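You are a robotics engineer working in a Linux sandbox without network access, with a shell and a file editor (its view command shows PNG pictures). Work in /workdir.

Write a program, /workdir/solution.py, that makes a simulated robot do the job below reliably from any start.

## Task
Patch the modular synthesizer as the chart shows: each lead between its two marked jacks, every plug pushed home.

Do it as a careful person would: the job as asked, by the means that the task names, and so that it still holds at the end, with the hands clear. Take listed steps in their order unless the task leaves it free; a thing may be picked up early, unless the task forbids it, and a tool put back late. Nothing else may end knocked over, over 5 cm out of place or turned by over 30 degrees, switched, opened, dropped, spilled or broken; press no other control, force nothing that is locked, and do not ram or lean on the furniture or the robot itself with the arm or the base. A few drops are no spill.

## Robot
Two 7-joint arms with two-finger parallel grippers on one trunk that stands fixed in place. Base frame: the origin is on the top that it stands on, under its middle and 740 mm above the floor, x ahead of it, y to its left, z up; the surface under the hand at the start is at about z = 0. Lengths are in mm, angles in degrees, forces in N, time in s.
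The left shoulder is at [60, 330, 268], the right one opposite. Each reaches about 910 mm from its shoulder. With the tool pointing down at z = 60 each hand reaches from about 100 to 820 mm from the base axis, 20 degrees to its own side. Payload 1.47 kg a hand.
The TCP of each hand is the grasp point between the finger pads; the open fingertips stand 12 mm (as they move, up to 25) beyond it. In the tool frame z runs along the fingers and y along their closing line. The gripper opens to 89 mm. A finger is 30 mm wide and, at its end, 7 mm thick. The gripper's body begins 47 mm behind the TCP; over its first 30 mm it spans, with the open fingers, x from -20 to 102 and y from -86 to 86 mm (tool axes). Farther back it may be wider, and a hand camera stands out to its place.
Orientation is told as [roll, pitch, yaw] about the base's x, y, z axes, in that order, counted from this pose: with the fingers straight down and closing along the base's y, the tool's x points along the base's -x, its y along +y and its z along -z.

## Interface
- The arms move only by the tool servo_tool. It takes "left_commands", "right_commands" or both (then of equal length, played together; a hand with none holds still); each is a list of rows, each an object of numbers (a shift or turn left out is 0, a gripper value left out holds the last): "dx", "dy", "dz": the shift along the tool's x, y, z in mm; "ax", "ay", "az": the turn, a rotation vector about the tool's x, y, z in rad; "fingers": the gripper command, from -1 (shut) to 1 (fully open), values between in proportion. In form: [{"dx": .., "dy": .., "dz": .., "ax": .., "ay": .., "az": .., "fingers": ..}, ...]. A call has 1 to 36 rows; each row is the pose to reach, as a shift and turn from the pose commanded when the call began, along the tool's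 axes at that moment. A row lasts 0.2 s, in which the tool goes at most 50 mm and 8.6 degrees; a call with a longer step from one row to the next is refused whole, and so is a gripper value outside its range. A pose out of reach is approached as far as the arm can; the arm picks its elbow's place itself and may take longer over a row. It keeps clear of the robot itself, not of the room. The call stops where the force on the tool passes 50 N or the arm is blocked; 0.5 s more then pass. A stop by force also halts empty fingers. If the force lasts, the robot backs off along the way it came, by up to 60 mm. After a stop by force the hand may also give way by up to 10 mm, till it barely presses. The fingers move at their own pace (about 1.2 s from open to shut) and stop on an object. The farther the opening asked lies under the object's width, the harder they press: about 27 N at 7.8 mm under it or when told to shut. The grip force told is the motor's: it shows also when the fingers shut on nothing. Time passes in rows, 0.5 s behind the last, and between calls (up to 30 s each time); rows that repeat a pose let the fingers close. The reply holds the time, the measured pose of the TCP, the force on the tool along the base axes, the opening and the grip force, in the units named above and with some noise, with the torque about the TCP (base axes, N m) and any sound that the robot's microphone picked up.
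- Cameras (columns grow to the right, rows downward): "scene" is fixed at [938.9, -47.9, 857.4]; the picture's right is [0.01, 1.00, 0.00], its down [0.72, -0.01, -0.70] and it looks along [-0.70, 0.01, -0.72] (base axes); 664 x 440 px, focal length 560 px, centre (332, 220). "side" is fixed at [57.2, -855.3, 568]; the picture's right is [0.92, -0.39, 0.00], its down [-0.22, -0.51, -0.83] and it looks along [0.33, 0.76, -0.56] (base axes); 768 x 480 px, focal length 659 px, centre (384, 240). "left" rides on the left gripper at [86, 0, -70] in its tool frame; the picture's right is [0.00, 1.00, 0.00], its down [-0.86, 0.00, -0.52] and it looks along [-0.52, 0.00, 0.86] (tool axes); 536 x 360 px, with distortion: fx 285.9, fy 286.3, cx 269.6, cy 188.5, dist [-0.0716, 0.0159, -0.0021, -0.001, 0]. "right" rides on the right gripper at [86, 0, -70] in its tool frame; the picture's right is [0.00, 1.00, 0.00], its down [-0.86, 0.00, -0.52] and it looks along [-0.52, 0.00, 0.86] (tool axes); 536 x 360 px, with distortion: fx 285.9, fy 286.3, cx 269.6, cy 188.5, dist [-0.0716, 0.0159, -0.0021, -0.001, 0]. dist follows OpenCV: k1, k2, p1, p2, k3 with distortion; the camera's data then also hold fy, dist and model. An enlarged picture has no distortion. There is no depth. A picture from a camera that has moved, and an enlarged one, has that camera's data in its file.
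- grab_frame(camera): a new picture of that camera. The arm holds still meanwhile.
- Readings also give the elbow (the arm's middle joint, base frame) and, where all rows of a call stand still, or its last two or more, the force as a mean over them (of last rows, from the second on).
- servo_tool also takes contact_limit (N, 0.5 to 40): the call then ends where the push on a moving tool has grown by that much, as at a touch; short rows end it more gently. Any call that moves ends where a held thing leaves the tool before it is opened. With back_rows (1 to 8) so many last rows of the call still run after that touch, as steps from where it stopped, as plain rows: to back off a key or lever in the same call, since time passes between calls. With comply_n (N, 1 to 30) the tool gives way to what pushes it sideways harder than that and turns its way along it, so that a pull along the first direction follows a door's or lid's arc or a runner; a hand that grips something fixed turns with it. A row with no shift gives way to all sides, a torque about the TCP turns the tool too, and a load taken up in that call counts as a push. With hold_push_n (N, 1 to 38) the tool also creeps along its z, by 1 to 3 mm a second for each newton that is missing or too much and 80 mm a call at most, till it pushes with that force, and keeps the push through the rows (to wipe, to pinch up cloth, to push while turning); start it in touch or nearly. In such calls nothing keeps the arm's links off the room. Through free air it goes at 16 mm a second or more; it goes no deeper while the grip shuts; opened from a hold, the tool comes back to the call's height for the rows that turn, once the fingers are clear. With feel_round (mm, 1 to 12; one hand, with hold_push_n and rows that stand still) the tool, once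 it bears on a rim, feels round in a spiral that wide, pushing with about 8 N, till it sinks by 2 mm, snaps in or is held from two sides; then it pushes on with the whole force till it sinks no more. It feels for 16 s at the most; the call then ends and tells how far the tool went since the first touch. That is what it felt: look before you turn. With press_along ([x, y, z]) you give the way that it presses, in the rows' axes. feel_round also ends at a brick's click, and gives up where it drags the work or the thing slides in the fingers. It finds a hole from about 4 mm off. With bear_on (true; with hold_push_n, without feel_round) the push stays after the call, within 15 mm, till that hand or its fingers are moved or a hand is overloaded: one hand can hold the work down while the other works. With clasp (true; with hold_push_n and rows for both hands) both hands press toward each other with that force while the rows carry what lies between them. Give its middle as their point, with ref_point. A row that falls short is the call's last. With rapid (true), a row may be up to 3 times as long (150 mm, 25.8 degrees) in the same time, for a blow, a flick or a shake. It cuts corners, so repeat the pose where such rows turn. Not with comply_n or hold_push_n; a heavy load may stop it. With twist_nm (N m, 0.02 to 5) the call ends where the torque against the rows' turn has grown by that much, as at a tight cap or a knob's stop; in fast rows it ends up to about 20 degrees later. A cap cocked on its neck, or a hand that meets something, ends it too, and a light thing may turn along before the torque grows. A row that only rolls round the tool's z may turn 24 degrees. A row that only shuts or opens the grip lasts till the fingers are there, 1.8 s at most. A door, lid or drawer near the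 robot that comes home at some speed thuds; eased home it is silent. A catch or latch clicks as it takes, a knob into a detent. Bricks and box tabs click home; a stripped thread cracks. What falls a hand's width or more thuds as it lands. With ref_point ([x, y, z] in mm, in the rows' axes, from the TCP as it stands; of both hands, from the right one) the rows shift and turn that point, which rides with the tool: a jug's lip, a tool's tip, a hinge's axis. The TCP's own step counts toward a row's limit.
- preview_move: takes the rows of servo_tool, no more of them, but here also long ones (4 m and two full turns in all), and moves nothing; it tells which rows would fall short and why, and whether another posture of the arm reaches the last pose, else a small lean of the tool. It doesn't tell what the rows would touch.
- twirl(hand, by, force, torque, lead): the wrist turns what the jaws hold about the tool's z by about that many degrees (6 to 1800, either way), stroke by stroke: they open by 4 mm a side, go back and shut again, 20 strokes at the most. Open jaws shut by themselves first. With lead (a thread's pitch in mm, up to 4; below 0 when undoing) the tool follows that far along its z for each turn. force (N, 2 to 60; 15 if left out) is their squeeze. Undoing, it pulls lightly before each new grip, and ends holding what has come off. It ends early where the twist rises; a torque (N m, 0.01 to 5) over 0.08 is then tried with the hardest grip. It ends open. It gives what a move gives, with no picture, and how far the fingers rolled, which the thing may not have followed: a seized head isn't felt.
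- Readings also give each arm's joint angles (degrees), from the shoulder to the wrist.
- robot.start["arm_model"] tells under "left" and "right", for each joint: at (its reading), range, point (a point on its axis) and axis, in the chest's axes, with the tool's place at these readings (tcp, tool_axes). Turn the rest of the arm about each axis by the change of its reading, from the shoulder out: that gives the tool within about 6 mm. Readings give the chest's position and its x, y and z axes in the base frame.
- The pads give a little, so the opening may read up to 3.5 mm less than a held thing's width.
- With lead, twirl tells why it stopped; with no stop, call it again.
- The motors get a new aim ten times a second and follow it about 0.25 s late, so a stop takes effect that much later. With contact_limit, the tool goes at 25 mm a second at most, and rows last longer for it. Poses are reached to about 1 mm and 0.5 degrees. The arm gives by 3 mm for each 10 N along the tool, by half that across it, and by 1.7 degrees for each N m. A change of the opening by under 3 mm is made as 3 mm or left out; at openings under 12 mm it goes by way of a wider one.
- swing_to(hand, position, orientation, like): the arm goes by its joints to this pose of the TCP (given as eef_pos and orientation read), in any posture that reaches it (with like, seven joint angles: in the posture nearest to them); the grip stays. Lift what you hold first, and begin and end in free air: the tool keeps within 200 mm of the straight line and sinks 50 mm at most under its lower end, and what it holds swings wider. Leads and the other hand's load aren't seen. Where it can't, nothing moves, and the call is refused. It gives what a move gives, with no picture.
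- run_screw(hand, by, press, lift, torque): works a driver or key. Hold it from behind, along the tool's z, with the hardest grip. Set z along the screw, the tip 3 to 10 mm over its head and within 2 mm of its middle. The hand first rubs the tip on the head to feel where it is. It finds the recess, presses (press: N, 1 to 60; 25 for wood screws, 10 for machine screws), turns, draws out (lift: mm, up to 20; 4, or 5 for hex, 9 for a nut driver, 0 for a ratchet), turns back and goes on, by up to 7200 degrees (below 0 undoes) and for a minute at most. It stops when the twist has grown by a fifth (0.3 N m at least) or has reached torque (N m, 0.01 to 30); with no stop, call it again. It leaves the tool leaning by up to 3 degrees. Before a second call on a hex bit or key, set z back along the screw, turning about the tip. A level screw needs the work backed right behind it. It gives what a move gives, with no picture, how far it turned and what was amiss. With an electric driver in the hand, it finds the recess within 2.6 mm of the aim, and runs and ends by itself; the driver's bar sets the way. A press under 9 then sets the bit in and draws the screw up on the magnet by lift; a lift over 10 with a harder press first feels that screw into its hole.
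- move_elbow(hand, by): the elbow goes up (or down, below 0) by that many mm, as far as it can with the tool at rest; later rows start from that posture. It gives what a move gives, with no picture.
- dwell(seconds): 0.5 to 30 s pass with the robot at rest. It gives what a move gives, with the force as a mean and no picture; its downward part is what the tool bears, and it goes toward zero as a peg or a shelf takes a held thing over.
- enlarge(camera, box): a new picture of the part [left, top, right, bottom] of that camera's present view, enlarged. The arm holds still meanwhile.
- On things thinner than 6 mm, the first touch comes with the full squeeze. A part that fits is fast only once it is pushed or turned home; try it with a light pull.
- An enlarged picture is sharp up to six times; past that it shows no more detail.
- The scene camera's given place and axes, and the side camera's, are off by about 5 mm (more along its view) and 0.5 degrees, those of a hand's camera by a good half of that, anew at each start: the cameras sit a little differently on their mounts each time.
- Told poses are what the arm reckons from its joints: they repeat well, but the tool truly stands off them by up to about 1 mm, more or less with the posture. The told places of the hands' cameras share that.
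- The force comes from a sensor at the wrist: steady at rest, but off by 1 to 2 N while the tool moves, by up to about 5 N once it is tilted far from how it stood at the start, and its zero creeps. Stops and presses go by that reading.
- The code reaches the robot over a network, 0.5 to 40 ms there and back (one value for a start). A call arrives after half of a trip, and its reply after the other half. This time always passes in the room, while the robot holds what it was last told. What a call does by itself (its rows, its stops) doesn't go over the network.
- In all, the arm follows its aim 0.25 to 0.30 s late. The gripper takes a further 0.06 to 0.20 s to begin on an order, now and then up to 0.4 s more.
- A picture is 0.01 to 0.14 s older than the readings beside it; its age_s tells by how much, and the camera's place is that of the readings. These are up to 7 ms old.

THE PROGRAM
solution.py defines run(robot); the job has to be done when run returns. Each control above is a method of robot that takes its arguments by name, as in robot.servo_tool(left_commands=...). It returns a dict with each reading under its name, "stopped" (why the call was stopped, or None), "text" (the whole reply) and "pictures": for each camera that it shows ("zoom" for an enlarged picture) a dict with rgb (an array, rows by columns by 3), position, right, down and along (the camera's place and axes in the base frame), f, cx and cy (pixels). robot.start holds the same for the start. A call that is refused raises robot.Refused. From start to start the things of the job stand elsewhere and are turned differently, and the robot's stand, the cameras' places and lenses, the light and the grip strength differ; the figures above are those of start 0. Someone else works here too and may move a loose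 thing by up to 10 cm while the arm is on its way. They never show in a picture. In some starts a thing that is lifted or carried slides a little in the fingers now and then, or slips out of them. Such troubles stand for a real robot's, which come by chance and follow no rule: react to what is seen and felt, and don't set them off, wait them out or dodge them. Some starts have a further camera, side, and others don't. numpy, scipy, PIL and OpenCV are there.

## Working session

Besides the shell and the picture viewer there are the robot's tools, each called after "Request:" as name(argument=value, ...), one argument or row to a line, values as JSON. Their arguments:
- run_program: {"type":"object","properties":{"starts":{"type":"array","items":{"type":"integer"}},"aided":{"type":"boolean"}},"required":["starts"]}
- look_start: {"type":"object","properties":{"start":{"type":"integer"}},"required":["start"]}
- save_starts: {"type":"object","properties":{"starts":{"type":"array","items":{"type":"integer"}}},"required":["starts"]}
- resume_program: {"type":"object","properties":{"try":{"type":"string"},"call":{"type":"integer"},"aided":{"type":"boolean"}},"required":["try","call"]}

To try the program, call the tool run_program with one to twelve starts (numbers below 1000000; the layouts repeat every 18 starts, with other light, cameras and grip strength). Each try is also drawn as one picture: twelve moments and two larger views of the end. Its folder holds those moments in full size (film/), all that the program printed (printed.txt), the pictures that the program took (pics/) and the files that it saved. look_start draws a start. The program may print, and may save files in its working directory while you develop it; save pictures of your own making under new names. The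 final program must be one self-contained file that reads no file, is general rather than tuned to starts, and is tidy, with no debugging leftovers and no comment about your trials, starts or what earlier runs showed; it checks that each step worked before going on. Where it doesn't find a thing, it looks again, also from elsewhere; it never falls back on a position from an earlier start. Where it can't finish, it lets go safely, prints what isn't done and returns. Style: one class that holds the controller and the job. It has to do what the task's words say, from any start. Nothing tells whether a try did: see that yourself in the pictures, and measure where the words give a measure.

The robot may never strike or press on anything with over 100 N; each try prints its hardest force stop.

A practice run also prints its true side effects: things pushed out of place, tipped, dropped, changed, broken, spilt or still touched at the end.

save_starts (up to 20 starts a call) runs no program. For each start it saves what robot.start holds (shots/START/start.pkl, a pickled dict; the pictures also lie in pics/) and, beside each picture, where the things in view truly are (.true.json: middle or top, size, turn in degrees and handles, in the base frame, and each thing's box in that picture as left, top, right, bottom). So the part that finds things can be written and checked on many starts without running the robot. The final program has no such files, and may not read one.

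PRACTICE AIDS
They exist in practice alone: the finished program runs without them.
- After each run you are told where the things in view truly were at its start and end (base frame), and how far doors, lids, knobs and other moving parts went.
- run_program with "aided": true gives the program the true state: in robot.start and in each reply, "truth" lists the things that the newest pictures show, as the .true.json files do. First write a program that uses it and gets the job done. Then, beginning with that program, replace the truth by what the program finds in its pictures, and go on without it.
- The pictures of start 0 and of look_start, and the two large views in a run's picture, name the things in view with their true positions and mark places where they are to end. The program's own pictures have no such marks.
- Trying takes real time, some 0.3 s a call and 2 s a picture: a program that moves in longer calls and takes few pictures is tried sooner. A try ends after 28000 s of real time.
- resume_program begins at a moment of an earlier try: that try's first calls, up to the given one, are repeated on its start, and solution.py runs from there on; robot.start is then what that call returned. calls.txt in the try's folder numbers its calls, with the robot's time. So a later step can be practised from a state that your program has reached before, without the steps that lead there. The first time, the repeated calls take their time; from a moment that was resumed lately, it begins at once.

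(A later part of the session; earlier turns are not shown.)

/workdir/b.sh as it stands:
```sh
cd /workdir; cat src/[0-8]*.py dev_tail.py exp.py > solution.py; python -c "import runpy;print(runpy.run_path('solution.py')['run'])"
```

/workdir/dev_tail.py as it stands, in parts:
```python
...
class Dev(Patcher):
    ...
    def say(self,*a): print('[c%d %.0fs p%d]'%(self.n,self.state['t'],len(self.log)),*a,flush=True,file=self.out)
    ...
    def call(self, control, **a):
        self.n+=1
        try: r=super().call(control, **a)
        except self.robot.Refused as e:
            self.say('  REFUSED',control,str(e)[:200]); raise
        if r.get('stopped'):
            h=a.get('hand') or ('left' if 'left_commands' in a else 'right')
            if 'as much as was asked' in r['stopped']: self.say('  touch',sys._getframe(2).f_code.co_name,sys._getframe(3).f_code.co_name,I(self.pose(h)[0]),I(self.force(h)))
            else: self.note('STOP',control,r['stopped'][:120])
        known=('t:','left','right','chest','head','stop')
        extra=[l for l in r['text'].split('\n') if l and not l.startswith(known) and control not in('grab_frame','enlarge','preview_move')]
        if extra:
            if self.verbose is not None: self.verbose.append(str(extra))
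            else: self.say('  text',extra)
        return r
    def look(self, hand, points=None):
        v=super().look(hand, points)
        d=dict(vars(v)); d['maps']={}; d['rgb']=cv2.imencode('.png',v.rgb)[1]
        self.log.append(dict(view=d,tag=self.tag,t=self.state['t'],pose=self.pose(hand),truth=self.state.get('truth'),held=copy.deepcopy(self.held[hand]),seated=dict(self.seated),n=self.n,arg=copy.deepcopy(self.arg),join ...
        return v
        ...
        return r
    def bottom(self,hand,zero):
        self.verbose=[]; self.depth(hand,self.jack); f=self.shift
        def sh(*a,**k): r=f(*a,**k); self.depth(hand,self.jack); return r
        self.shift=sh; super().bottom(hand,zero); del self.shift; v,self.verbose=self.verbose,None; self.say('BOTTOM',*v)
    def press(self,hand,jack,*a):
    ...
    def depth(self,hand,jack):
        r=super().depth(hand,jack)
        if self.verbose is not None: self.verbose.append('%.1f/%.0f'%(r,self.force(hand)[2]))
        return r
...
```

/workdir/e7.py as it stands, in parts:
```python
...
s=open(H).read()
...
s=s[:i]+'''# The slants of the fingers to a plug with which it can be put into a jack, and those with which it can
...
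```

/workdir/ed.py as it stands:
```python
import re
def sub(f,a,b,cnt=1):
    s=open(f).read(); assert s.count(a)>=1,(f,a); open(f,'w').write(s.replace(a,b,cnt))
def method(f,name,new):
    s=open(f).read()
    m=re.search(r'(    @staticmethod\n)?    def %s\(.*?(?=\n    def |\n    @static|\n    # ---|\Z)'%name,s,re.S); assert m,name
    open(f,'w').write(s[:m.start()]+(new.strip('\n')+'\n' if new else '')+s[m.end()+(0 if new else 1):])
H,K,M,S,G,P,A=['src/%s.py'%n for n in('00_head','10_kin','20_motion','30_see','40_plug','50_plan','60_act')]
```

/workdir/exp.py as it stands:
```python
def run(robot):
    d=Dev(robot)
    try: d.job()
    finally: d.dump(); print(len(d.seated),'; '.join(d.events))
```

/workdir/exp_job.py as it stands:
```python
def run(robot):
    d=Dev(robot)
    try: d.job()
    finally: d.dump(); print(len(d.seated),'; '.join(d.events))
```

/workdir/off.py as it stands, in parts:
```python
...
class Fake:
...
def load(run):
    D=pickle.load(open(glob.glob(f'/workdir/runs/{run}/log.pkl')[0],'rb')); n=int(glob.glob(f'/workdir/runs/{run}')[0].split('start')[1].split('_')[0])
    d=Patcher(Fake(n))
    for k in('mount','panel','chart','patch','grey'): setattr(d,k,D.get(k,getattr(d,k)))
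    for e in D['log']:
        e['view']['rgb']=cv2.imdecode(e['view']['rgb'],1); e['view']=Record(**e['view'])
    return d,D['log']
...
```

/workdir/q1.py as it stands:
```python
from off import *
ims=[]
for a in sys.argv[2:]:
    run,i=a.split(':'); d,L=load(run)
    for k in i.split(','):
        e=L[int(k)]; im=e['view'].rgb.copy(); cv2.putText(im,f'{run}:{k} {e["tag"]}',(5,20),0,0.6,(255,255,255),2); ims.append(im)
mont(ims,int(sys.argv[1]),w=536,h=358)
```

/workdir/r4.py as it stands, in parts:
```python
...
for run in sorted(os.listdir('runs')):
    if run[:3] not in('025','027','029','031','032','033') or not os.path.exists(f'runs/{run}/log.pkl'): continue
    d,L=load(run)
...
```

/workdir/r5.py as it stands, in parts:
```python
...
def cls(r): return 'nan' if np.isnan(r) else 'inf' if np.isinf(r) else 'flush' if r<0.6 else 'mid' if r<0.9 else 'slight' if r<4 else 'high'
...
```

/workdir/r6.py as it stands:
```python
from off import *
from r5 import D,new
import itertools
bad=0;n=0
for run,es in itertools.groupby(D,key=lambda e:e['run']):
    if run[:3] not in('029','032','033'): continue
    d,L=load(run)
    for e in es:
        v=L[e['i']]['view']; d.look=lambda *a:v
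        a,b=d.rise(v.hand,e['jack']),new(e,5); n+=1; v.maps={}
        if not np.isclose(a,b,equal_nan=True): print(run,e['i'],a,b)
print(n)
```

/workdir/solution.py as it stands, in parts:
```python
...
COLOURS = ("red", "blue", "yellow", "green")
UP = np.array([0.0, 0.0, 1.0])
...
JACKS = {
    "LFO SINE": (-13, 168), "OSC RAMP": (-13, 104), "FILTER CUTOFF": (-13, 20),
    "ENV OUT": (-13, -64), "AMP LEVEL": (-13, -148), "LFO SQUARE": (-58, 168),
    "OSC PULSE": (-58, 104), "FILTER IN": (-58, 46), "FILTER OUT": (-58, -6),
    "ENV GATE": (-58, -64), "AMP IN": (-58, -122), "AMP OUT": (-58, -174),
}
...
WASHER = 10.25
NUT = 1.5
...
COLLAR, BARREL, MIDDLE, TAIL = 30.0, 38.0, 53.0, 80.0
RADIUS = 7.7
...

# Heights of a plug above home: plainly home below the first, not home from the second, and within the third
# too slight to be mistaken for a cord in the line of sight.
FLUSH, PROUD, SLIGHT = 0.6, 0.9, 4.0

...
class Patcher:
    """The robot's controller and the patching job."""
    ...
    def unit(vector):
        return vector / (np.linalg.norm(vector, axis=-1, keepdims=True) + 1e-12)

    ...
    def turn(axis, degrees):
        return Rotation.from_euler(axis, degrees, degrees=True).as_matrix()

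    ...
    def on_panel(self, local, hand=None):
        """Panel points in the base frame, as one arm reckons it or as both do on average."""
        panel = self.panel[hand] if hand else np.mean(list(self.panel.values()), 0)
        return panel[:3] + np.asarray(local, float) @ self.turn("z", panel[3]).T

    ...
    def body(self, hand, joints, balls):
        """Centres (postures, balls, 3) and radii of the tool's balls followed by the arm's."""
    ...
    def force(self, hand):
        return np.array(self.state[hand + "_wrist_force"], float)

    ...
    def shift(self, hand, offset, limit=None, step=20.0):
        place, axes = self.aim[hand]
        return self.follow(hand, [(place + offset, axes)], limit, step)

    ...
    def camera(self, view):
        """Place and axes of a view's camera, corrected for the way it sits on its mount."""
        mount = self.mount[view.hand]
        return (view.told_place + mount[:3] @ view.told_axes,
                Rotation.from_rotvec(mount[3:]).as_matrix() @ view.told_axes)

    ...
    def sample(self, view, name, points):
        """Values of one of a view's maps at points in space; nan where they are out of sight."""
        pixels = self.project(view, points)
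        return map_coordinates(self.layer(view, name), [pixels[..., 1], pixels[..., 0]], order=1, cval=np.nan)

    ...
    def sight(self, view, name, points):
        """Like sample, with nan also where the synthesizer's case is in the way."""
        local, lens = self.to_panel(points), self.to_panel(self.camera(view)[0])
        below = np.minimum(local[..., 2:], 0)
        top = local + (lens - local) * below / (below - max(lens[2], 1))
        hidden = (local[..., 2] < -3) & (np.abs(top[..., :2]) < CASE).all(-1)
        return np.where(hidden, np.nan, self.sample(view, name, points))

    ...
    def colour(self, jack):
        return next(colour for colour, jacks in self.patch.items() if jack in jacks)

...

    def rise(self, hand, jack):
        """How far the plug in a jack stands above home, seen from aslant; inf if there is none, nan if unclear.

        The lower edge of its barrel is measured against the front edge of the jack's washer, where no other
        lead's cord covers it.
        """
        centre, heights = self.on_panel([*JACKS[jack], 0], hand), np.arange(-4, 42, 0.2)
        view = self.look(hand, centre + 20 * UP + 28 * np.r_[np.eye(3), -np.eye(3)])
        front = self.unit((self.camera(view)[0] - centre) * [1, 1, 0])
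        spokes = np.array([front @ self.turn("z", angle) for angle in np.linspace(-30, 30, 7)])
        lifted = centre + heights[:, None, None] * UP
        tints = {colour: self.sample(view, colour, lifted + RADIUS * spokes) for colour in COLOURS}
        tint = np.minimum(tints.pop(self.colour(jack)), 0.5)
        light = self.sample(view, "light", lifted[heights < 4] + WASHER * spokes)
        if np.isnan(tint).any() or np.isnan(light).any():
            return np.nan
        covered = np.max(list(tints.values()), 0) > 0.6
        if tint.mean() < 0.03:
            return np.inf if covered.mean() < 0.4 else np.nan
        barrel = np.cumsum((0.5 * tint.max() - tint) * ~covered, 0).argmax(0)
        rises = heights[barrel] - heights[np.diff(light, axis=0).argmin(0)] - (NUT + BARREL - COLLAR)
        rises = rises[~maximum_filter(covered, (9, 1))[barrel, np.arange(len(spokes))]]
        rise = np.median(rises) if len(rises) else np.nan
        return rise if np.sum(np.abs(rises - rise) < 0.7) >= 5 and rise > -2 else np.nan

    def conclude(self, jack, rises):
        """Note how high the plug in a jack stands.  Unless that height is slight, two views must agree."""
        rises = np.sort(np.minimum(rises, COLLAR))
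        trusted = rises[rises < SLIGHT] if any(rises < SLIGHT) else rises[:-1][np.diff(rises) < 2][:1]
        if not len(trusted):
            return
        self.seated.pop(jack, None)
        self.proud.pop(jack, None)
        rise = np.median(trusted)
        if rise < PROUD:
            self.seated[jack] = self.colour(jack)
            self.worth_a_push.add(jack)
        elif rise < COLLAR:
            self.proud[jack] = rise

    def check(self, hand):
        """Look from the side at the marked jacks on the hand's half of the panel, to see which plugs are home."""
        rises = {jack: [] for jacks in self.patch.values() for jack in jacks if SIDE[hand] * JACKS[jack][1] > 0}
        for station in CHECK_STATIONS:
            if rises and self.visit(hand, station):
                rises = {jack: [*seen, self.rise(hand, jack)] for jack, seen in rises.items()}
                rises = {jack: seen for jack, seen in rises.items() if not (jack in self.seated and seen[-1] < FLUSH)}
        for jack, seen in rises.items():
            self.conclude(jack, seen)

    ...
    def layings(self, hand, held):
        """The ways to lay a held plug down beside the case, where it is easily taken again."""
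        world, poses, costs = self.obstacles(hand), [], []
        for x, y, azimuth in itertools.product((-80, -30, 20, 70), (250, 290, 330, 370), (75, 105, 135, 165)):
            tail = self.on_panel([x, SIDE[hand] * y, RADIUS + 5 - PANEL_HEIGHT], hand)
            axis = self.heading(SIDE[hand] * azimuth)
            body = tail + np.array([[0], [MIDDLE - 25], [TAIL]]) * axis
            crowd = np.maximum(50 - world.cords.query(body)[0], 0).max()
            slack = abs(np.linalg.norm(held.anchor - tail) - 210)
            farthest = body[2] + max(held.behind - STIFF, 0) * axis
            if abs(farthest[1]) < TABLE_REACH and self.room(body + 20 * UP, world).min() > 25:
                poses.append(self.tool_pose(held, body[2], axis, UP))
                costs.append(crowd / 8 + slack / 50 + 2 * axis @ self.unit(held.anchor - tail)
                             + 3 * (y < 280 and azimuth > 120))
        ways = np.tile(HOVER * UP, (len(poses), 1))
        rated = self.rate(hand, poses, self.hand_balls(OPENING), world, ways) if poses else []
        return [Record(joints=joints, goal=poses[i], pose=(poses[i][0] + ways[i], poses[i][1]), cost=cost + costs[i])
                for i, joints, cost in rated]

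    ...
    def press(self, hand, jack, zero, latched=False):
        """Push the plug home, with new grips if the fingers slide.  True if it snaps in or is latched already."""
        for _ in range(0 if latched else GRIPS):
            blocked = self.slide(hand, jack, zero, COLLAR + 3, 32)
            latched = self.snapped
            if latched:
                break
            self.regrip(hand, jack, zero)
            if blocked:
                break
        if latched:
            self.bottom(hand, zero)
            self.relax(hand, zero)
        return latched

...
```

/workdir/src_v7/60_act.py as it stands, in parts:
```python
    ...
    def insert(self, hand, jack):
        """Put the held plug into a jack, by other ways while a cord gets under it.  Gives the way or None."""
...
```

```bash
cd /workdir; cp final_028.py solution.py; echo == 3023; tail -14 runs/038_start3023/trace.txt | cut -c1-230; echo == 4021; grep -E "SEAT|CHECK|!!|BOTTOM|heard: [pt]" runs/038_start4021/trace.txt | tail -16 | cut -c1-200
```

```text
== 3023
[c554 768s p117]  inspect y(116 -419 8) az223 el-1 s0.84
[c557 772s p118]  measure True [23.4 -0.  68.6] slant 36.6 s0.79 w 15.8 F (-0 0 -2)
[c568 798s p119]  measure True [23.5  0.6 68.3] slant 37.4 s0.70 w 15.8 F (0 -0 -0)
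[c568 798s p119] CARRY 312 (12 8 16 122 37 65 57) snag 0
[c571 804s p120]  measure True [23.5  0.4 68.5] slant 37.7 s0.76 w 15.8 F (0 -0 -1)
[c573 808s p120] ENTER FILTER OUT True tries 1 side 312 (85 -4 -0 0) cost 2.3
[c585 817s p120] SLIDE 33.0  snap 9.1/-1 10.6/3 12.1/9 16.0/8 18.0/12 18.5/19 20.0/22 20.8/26 23.0/23 24.2/25 26.2/26 27.5/27 ['heard: snap'] 29.6/25
[c586 818s p120] BOTTOM 29.6/25 30.5/26
[c589 822s p120]   touch shift back_out (307 -16 95) (-0 0 3)
[c591 824s p120]   touch shift back_out (304 -15 89) (-2 2 1)
[c592 825s p120]   touch shift back_out (302 -11 86) (-1 0 2)
[c596 836s p122] SEAT True ['FILTER OUT nan', 'FILTER OUT nan']
[c612 864s p127] CHECK left ['OSC RAMP -0.1', 'FILTER IN -0.3', 'LFO SINE -0.3', 'FILTER CUTOFF nan', 'FILTER CUTOFF -0.1']
[c630 893s p133] CHECK right ['FILTER OUT nan', 'AMP IN -0.5', 'ENV OUT -0.5', 'AMP LEVEL -0.1', 'FILTER OUT -0.1']
== 4021
[c806 1206s p153] BOTTOM 28.7/16 29.8/18 29.8/23 29.7/25
[c814 1223s p155] SEAT False ['ENV OUT 3.3', 'ENV OUT 0.1']
[c815 1223s p155] !! seat failed ['ENV OUT 3.3', 'ENV OUT 0.1']
[c847 1265s p161] SLIDE 0   28.4/0 28.3/-9 26.7/-17 23.7/-16 19.8/-17 11.7/-5 ['heard: pop'] 5.7/-1 3.1/1 0.0/0 -3.1/0
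[c875 1306s p164] !! blocked ENV OUT 32
[c917 1366s p167] BOTTOM 29.9/23 30.1/29
[c925 1383s p169] SEAT True ['ENV OUT nan', 'ENV OUT nan']
[c936 1399s p173] CHECK left ['OSC RAMP 0.3', 'FILTER IN -0.1', 'LFO SINE 0.3', 'FILTER CUTOFF -0.1']
[c963 1442s p182] CHECK right ['FILTER OUT -0.1', 'AMP IN 1.5', 'ENV OUT nan', 'AMP LEVEL -0.7', 'AMP IN 1.3', 'AMP IN 1.1', 'ENV OUT -0.9', 'AMP IN 0.9']
[c963 1442s p182] !! unseated {'AMP IN'}
[c1035 1548s p200] SLIDE 0   29.3/-0 29.2/-10 25.6/-15 21.8/-15 15.4/-4 ['heard: pop'] 11.3/-3 8.4/-0 4.8/-1 0.4/-1 -2.4/-1
[c1062 1588s p203] !! blocked AMP IN 32
[c1101 1638s p206] BOTTOM 29.8/16 29.8/20 29.8/26
[c1109 1653s p208] SEAT True ['AMP IN nan', 'AMP IN nan']
[c1121 1673s p212] CHECK left ['OSC RAMP 0.1', 'FILTER IN -0.1', 'LFO SINE 0.3', 'FILTER CUTOFF -0.1']
[c1143 1706s p219] CHECK right ['FILTER OUT -0.1', 'AMP IN nan', 'ENV OUT nan', 'AMP LEVEL -0.7', 'ENV OUT 0.1', 'AMP IN -0.1']
```

```bash
cd /workdir && awk '{match($0,/^\[c[0-9]+/); k=substr($0,3,RLENGTH-2)+0; if (k>540 && k<930) print}' runs/038_start4016/trace.txt | grep -E "PLAN|!!|travel|route|ENTER|inspect N" | cut -c1-190
```

```text
[c564 795s p117] PLAN y(138 -460 8) az250 el0 s0.95 -> None slant 130 behind -33 side [0. 0. 1.] J(-72 -21 -11 164 14 74 20) cost 1.0 nos 0 5s
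[c572 814s p118] !! lay yellow -33
[c599 857s p124] PLAN y(359 -403 8) az319 el0 s0.98 -> None slant 110 behind 0 side [0. 0. 1.] J(-10 -12 -5 152 9 59 20) cost -1.7 nos 0 5s
[c612 883s p127] !! lay yellow 0
[c646 932s p135] PLAN y(371 -402 8) az321 el0 s0.98 -> None slant 110 behind -41 side [0. 0. 1.] J(-12 -3 -5 142 8 60 16) cost 5.9 nos 0 4s
[c656 956s p136] !! lay yellow -41
[c684 1001s p142] PLAN y(355 -400 8) az319 el0 s0.97 -> FILTER OUT slant 45 behind 0 side [0. 0. 1.] J(-43 -52 71 166 -155 -16 -134) cost 8.2 nos 0 5s
[c690 1025s p142]   travel failed (305 -356 97) (-43 -52 71 166 -155 -16 -134) at (380 -311 137) (-38 -53 56 169 -119 -4 -155)
[c690 1025s p142] !! approach failed y(355 -400 8) az319 el0 s0.97
[c709 1056s p148] PLAN y(355 -401 8) az318 el0 s0.98 -> None slant 90 behind -43 side [0.2 0.2 1. ] J(1 -10 -1 151 -16 51 53) cost 13.4 nos 0 4s
[c720 1081s p149] !! lay yellow -43
[c748 1124s p155] PLAN y(353 -401 8) az318 el0 s0.98 -> FILTER OUT slant 45 behind 0 side [0. 0. 1.] J(-43 -53 72 166 -154 -17 -134) cost 18.1 nos 0 4s
[c754 1148s p155]   travel failed (304 -356 97) (-43 -53 72 166 -154 -17 -134) at (381 -310 137) (-40 -54 59 167 -124 -6 -147)
[c754 1148s p155] !! approach failed y(353 -401 8) az318 el0 s0.98
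[c777 1185s p161] PLAN y(354 -401 8) az318 el0 s0.98 -> None slant 130 behind -33 side [-0.1 -0.1  1. ] J(-21 9 -5 132 16 78 4) cost 20.9 nos 0 4s
[c787 1209s p162] !! lay yellow -33
[c815 1254s p168] PLAN y(356 -401 8) az318 el0 s0.97 -> None slant 110 behind -41 side [-0.3 -0.3  0.9] J(-29 -6 -10 151 29 60 -22) cost 26.4 nos 0 4s
[c829 1281s p170] !! take failed y(355 -402 7) az318 el-0 s1.00 beh -41 w 0.0
[c847 1313s p176] PLAN y(357 -400 8) az324 el0 s0.97 -> None slant 110 behind 0 side [-0.1 -0.1  1. ] J(-14 -14 -6 154 12 58 7) cost 30.7 nos 0 4s
[c860 1339s p179] !! lay yellow 0
[c889 1382s p186] PLAN y(372 -396 8) az323 el0 s0.97 -> FILTER OUT slant 62 behind 0 side [0.1 0.1 1. ] J(55 -53 -51 174 -79 66 101) cost 23.9 nos 0 4s
[c921 1452s p189]   travel failed (229 -54 161) (23 -57 63 167 -153 -0 31) at (229 -55 160) (47 -47 26 178 -117 17 -30)
```

```bash
cd /workdir && python - <<'E'
import json,glob
f=sorted(glob.glob('shots/0/pics/*.true.json'))[0]; T=json.load(open(f)); T=T if isinstance(T,list) else list(T.values())[0]
print([t for t in T if 'plug' in t['name']][:1])
E
grep -n "" runs/038_start3023/calls.txt | sed -n '584,590p'; python q1.py 3 038_start3023:120,121,132 038_start4021:153,154,179
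```

```text
584:584 816.6 s servo_tool
585:585 817.4 s servo_tool
586:586 818.1 s servo_tool
587:587 818.9 s servo_tool
588:588 820.5 s servo_tool
589:589 821.6 s servo_tool
590:590 822.6 s servo_toolTraceback (most recent call last):
  File "<stdin>", line 3, in <module>
TypeError: 'float' object is not iterable
```

View /workdir/v/a.png

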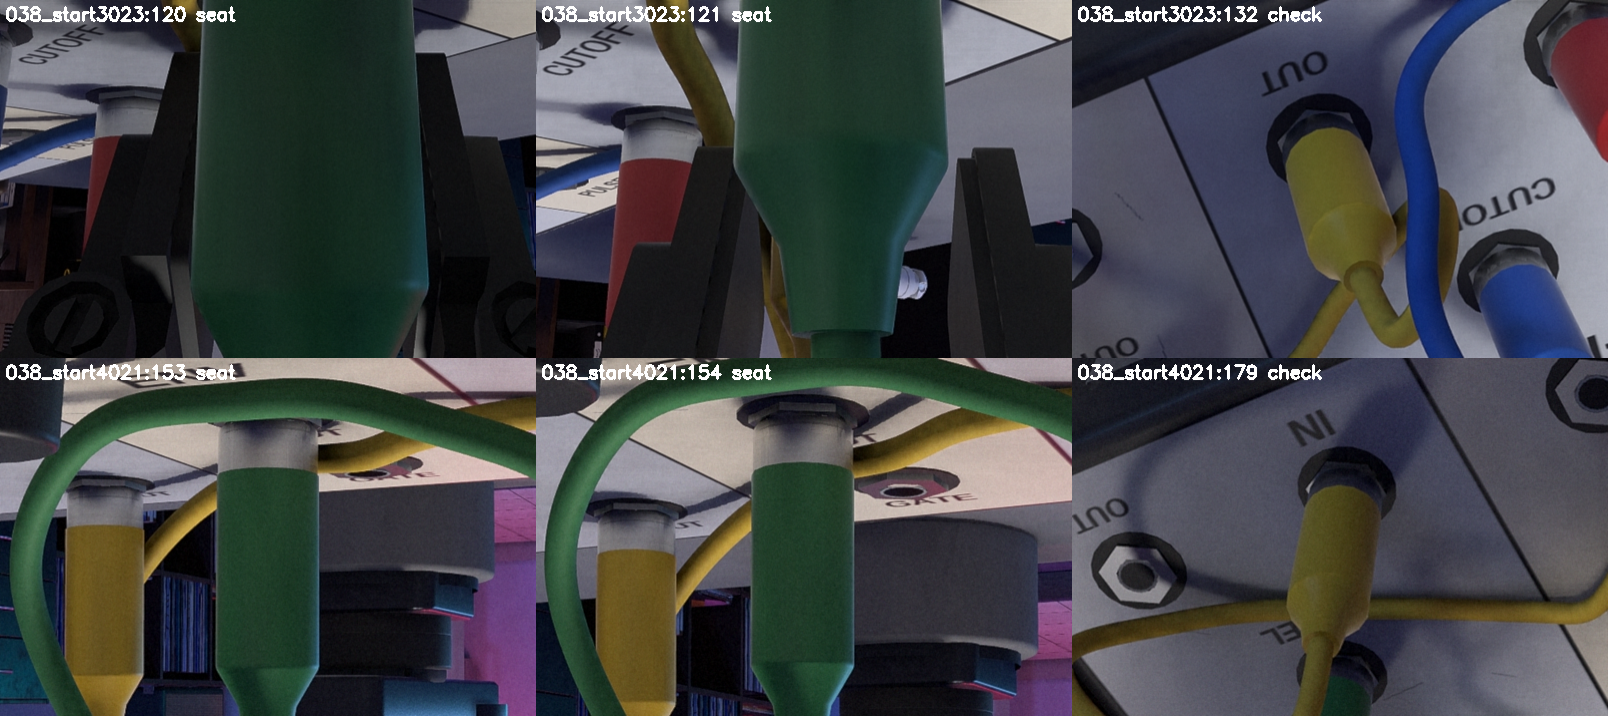

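```bash
cd /workdir && python - <<'E'
import json,glob
f=sorted(glob.glob('shots/0/pics/*.true.json'))[0]; s=open(f).read(); i=s.find('patch plug'); print(' '.join(s[i-20:i+300].split()))
E
sed -i "s/not in('025','027','029','031','032','033')/not in('027','029','031','032','033','034','035','036','037','038')/" r4.py && python r4.py && cat >> r5.py <<'E'
def newer(e,thr=0.6,w=9):
    from scipy.ndimage import maximum_filter
    tint=np.minimum(e['tints'][e['own']],0.5); light=e['light']
    if np.isnan(tint).any() or np.isnan(light).any(): return np.nan
    cord=np.max([t for c,t in e['tints'].items() if c!=e['own']],0)>0.6
    if tint.mean()<0.03: return np.inf if cord.mean()<0.4 else np.nan
    i=np.cumsum((0.5*tint.max()-tint)*~cord,0).argmax(0); j=np.diff(light,axis=0).argmin(0); k=np.arange(7)
    hid=maximum_filter(cord,(9,1))[i,k]|maximum_filter(np.max(list(e['wt'].values()),0)>thr,(w,1))[j,k]
    r=(H[i]-H[j]-9.5)[~hid]
    m=np.median(r) if len(r) else np.nan
    return m if np.sum(np.abs(r-m)<0.7)>=5 and m>-2 else np.nan
E
python - <<'E'
import sys; sys.path.insert(0,'/workdir')
import os; os.chdir('/workdir')
from r5 import *
fs=(lambda e:newer(e,9),newer,lambda e:newer(e,0.9))
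for f in fs: print(sorted(collections.Counter(cls(f(e)) for e in D).items()))
for e in D:
    v=[f(e) for f in fs]
    if {cls(a) for a in v}-{'flush','nan','inf'}: print(e['run'],e['i'],e['tag'],e['jack'],'%.1f %.1f %.1f'%tuple(v))
v=np.array([(newer(e),e['tag']=='seat') for e in D]); 
for t in(0,1):
    x=v[(v[:,1]==t)&(v[:,0]<0.6),0]; print(t,len(x),np.percentile(x,[1,5,50,95,99]))
E
```

```text
51]}, {"name": "red patch plug", "centre": [104.0, 198.0, 8.0], "size": [15.0, 15.0, 72.0], "yaw": -65.0, "tilt": 90, "foot_top_z": [0.0, 15.0]}, {"name": "red patch plug", "centre": [124.0, 154.0, 8.0], "size": [15.0, 15.0, 72.0], "yaw": -65.0, "tilt": 90, "foot_top_z": [0.0, 15.0]}, {"name": "blue patch lead", "centr
1275
[('flush', 909), ('high', 3), ('inf', 24), ('mid', 2), ('nan', 323), ('slight', 14)]
[('flush', 900), ('high', 3), ('inf', 24), ('mid', 2), ('nan', 333), ('slight', 13)]
[('flush', 900), ('high', 3), ('inf', 24), ('mid', 2), ('nan', 333), ('slight', 13)]
027_start142 345 check LFO SINE 0.7 0.7 0.7
029_start2027 149 check AMP IN 6.7 6.7 6.7
029_start2027 153 check AMP IN 6.9 6.9 6.9
029_start2027 157 check AMP IN 5.9 5.9 5.9
029_start2030 177 seat FILTER OUT 1.5 1.5 1.5
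029_start2030 178 seat FILTER OUT 1.5 1.5 1.5
029_start2030 189 check FILTER OUT 0.9 0.9 0.9
032_start2030 0 seat FILTER OUT 3.5 3.5 3.5
032_start2030 7 check FILTER OUT 2.5 2.5 2.5
034_start2030 0 seat FILTER OUT 3.5 3.5 3.5
034_start2030 20 check FILTER OUT 1.3 1.3 1.3
035_start2030 0 seat FILTER OUT 3.5 3.5 3.5
035_start2030 20 check FILTER OUT 0.7 0.7 0.7
036_start2030 0 seat FILTER OUT 3.5 3.5 3.5
038_start4021 153 seat ENV OUT 3.3 nan nan
038_start4021 174 check AMP IN 1.5 1.5 1.5
038_start4021 177 check AMP IN 1.3 1.3 1.3
038_start4021 179 check AMP IN 1.1 1.1 1.1
038_start4021 181 check AMP IN 0.9 0.9 0.9
0 581 [-0.9 -0.7 -0.1  0.3  0.5]
1 319 [-0.264 -0.1    0.1    0.1    0.3  ]
```

```bash
cd /workdir && cat > e13.py <<'E'
from ed import *
sub(H,'''# Heights of a plug above home: plainly home below the first, not home from the second, and within the third
# too slight to be mistaken for a cord in the line of sight.
FLUSH, PROUD, SLIGHT = 0.6, 0.9, 4.0''','''# A plug counts as home below the first of these heights; a cord in the line of sight cannot feign one below the second.
FLUSH, SLIGHT = 0.6, 4.0''')
method(G,'rise','''    def rise(self, hand, jack):
        """How far the plug in a jack stands above home, seen from aslant; inf if there is none, nan if unclear.

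        The lower edge of its barrel is measured against the front edge of the jack's washer, where no cord
        covers these.
        """
        centre, heights = self.on_panel([*JACKS[jack], 0], hand), np.arange(-4, 42, 0.2)
        view = self.look(hand, centre + 20 * UP + 28 * np.r_[np.eye(3), -np.eye(3)])
        front = self.unit((self.camera(view)[0] - centre) * [1, 1, 0])
        spokes = np.array([front @ self.turn("z", angle) for angle in np.linspace(-30, 30, 7)])
        lifted = centre + heights[:, None, None] * UP
        tints = {colour: self.sample(view, colour, lifted + RADIUS * spokes) for colour in COLOURS}
        tint = np.minimum(tints.pop(self.colour(jack)), 0.5)
        light, cords = (self.sample(view, name, lifted[heights < 4] + WASHER * spokes) for name in ("light", "any"))
        if np.isnan(tint).any() or np.isnan(light).any():
            return np.nan
        covered = np.max(list(tints.values()), 0) > 0.6
        if tint.mean() < 0.03:
            return np.inf if covered.mean() < 0.4 else np.nan
        barrel, washer = np.cumsum((0.5 * tint.max() - tint) * ~covered, 0).argmax(0), np.diff(light, axis=0).argmin(0)
        hidden = maximum_filter(covered, (9, 1))[barrel] | maximum_filter(cords > 0.6, (9, 1))[washer]
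        rises = (heights[barrel] - heights[washer] - (NUT + BARREL - COLLAR))[~hidden.diagonal()]
        rise = np.median(rises) if len(rises) else np.nan
        return rise if np.sum(np.abs(rises - rise) < 0.7) >= 5 and rise > -2 else np.nan
''')
method(G,'conclude','''    def conclude(self, jack, rises):
        """Note how high the plug in a jack stands.  Unless that height is slight, two views must agree."""
        rises = np.sort(np.minimum(rises, COLLAR))
        trusted = rises[(rises < SLIGHT) | (np.diff(rises, append=np.inf) < 2)]
        if not len(trusted):
            return
        self.seated.pop(jack, None)
        self.proud.pop(jack, None)
        if trusted[0] < FLUSH:
            self.seated[jack] = self.colour(jack)
            self.worth_a_push.add(jack)
        elif trusted[0] < COLLAR:
            self.proud[jack] = trusted[0]
''')
sub(G,'''                rises = {jack: seen for jack, seen in rises.items() if not (jack in self.seated and seen[-1] < FLUSH)}
        for jack, seen in rises.items():
            self.conclude(jack, seen)''','''                for jack in [jack for jack, seen in rises.items() if seen[-1] < FLUSH]:
                    self.conclude(jack, rises.pop(jack))
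        for jack, seen in rises.items():
            self.conclude(jack, seen)''')
method(A,'bottom','''    def bottom(self, hand, jack, zero):
        """Push a plug that is all but home until it bears on the end of its jack, or the fingers slide on it."""
        enough = np.clip((self.force(hand) - zero)[2] + 7, 25, 38)
        for _ in range(10):
            load = self.force(hand) - zero
            if load[2] > enough or self.depth(hand, jack) > COLLAR + 4:
                break
            self.shift(hand, 0.12 * load * [1, 1, 0] - 1.5 * UP, step=4)
''')
sub(A,'self.bottom(hand, zero)','self.bottom(hand, jack, zero)')
sub(P,'''                costs.append(crowd / 8 + slack / 50 + 2 * axis @ self.unit(held.anchor - tail)
                             + 3 * (y < 280 and azimuth > 120))''','''                repeats = sum(np.linalg.norm(tip - body[2]) < 40 for tip, _ in self.tried)
                costs.append(crowd / 8 + slack / 50 + 2 * axis @ self.unit(held.anchor - tail)
                             + 3 * (y < 280 and azimuth > 120) + 2 * repeats)''')
sub(P,'''beside the case, where it is easily taken again."""''','''beside the case, where it is easily taken and did not lie before."""''')
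sub('dev_tail.py','''    def bottom(self,hand,zero):
        self.verbose=[]; self.depth(hand,self.jack); f=self.shift
        def sh(*a,**k): r=f(*a,**k); self.depth(hand,self.jack); return r
        self.shift=sh; super().bottom(hand,zero); del self.shift; v,self.verbose=self.verbose,None; self.say('BOTTOM',*v)''','''    def bottom(self,hand,jack,zero):
        self.verbose=[]; super().bottom(hand,jack,zero); self.depth(hand,jack); v,self.verbose=self.verbose,None; self.say('BOTTOM',*v)''')
sub('dev_tail.py','''        if extra:
''','''        if 'thud' in str(extra): self.events.append('thud@%d'%self.n)
        if extra:
''')
E
python e13.py && sh final.sh && cp solution.py final_039.py && grep -n "PROUD" src/*; sed -i 's/from r5 import D,new/from r5 import D,newer/; s/new(e,5)/newer(e)/; s/not in(.029.,.032.,.033.)/not in("032","034","038")/' r6.py && python r6.py; python - <<'E'
import sys,os; os.chdir('/workdir'); sys.path.insert(0,'.')
from off import *
d=Patcher(Fake(0)); d.patch={'red':['OSC RAMP','FILTER IN']}
for r in([],[np.nan],[np.inf],[np.inf,np.inf],[3.3,.1],[1.5,np.nan],[10,np.nan,.1],[10,11,np.nan],[10,20],[np.nan,np.inf,np.inf,6]):
    d.seated={'OSC RAMP':'red'}; d.proud={}; d.conclude('OSC RAMP',r); print(r,d.seated,d.proud)
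E
```

```text
lines 1681 long []
unused []
classes 1 unused methods ['__init__'] dups []
unused attrs set() shadow set()
undefined set()
<function run at 0x7f789f499d00>
382
[] {'OSC RAMP': 'red'} {}
[nan] {'OSC RAMP': 'red'} {}
[inf] {'OSC RAMP': 'red'} {}
[inf, inf] {} {}
[3.3, 0.1] {'OSC RAMP': 'red'} {}
[1.5, nan] {} {'OSC RAMP': np.float64(1.5)}
[10, nan, 0.1] {'OSC RAMP': 'red'} {}
[10, 11, nan] {} {'OSC RAMP': np.float64(10.0)}
[10, 20] {'OSC RAMP': 'red'} {}
[nan, inf, inf, 6] {} {}
```

```bash
cd /workdir && cat > e14.py <<'E'
from ed import *
sub(G,'''        self.seated.pop(jack, None)
        self.proud.pop(jack, None)
        if trusted[0] < FLUSH:
            self.seated[jack] = self.colour(jack)
            self.worth_a_push.add(jack)
        elif trusted[0] < COLLAR:
            self.proud[jack] = trusted[0]
''','''        self.proud.pop(jack, None)
        if trusted[0] < FLUSH:
            self.seated[jack] = self.colour(jack)
            self.worth_a_push.add(jack)
        else:
            self.seated.pop(jack, None)
            if trusted[0] < COLLAR:
                self.proud[jack] = trusted[0]
''')
E
python e14.py && sh final.sh && cp solution.py final_039.py && rm -rf src_v8 && cp -r src src_v8 && cp exp_job.py exp.py && sh b.sh
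```

```text
lines 1682 long []
unused []
classes 1 unused methods ['__init__'] dups []
unused attrs set() shadow set()
undefined set()
<function run at 0x7f488ee95d00>
<function run at 0x7fb416c168e0>
```

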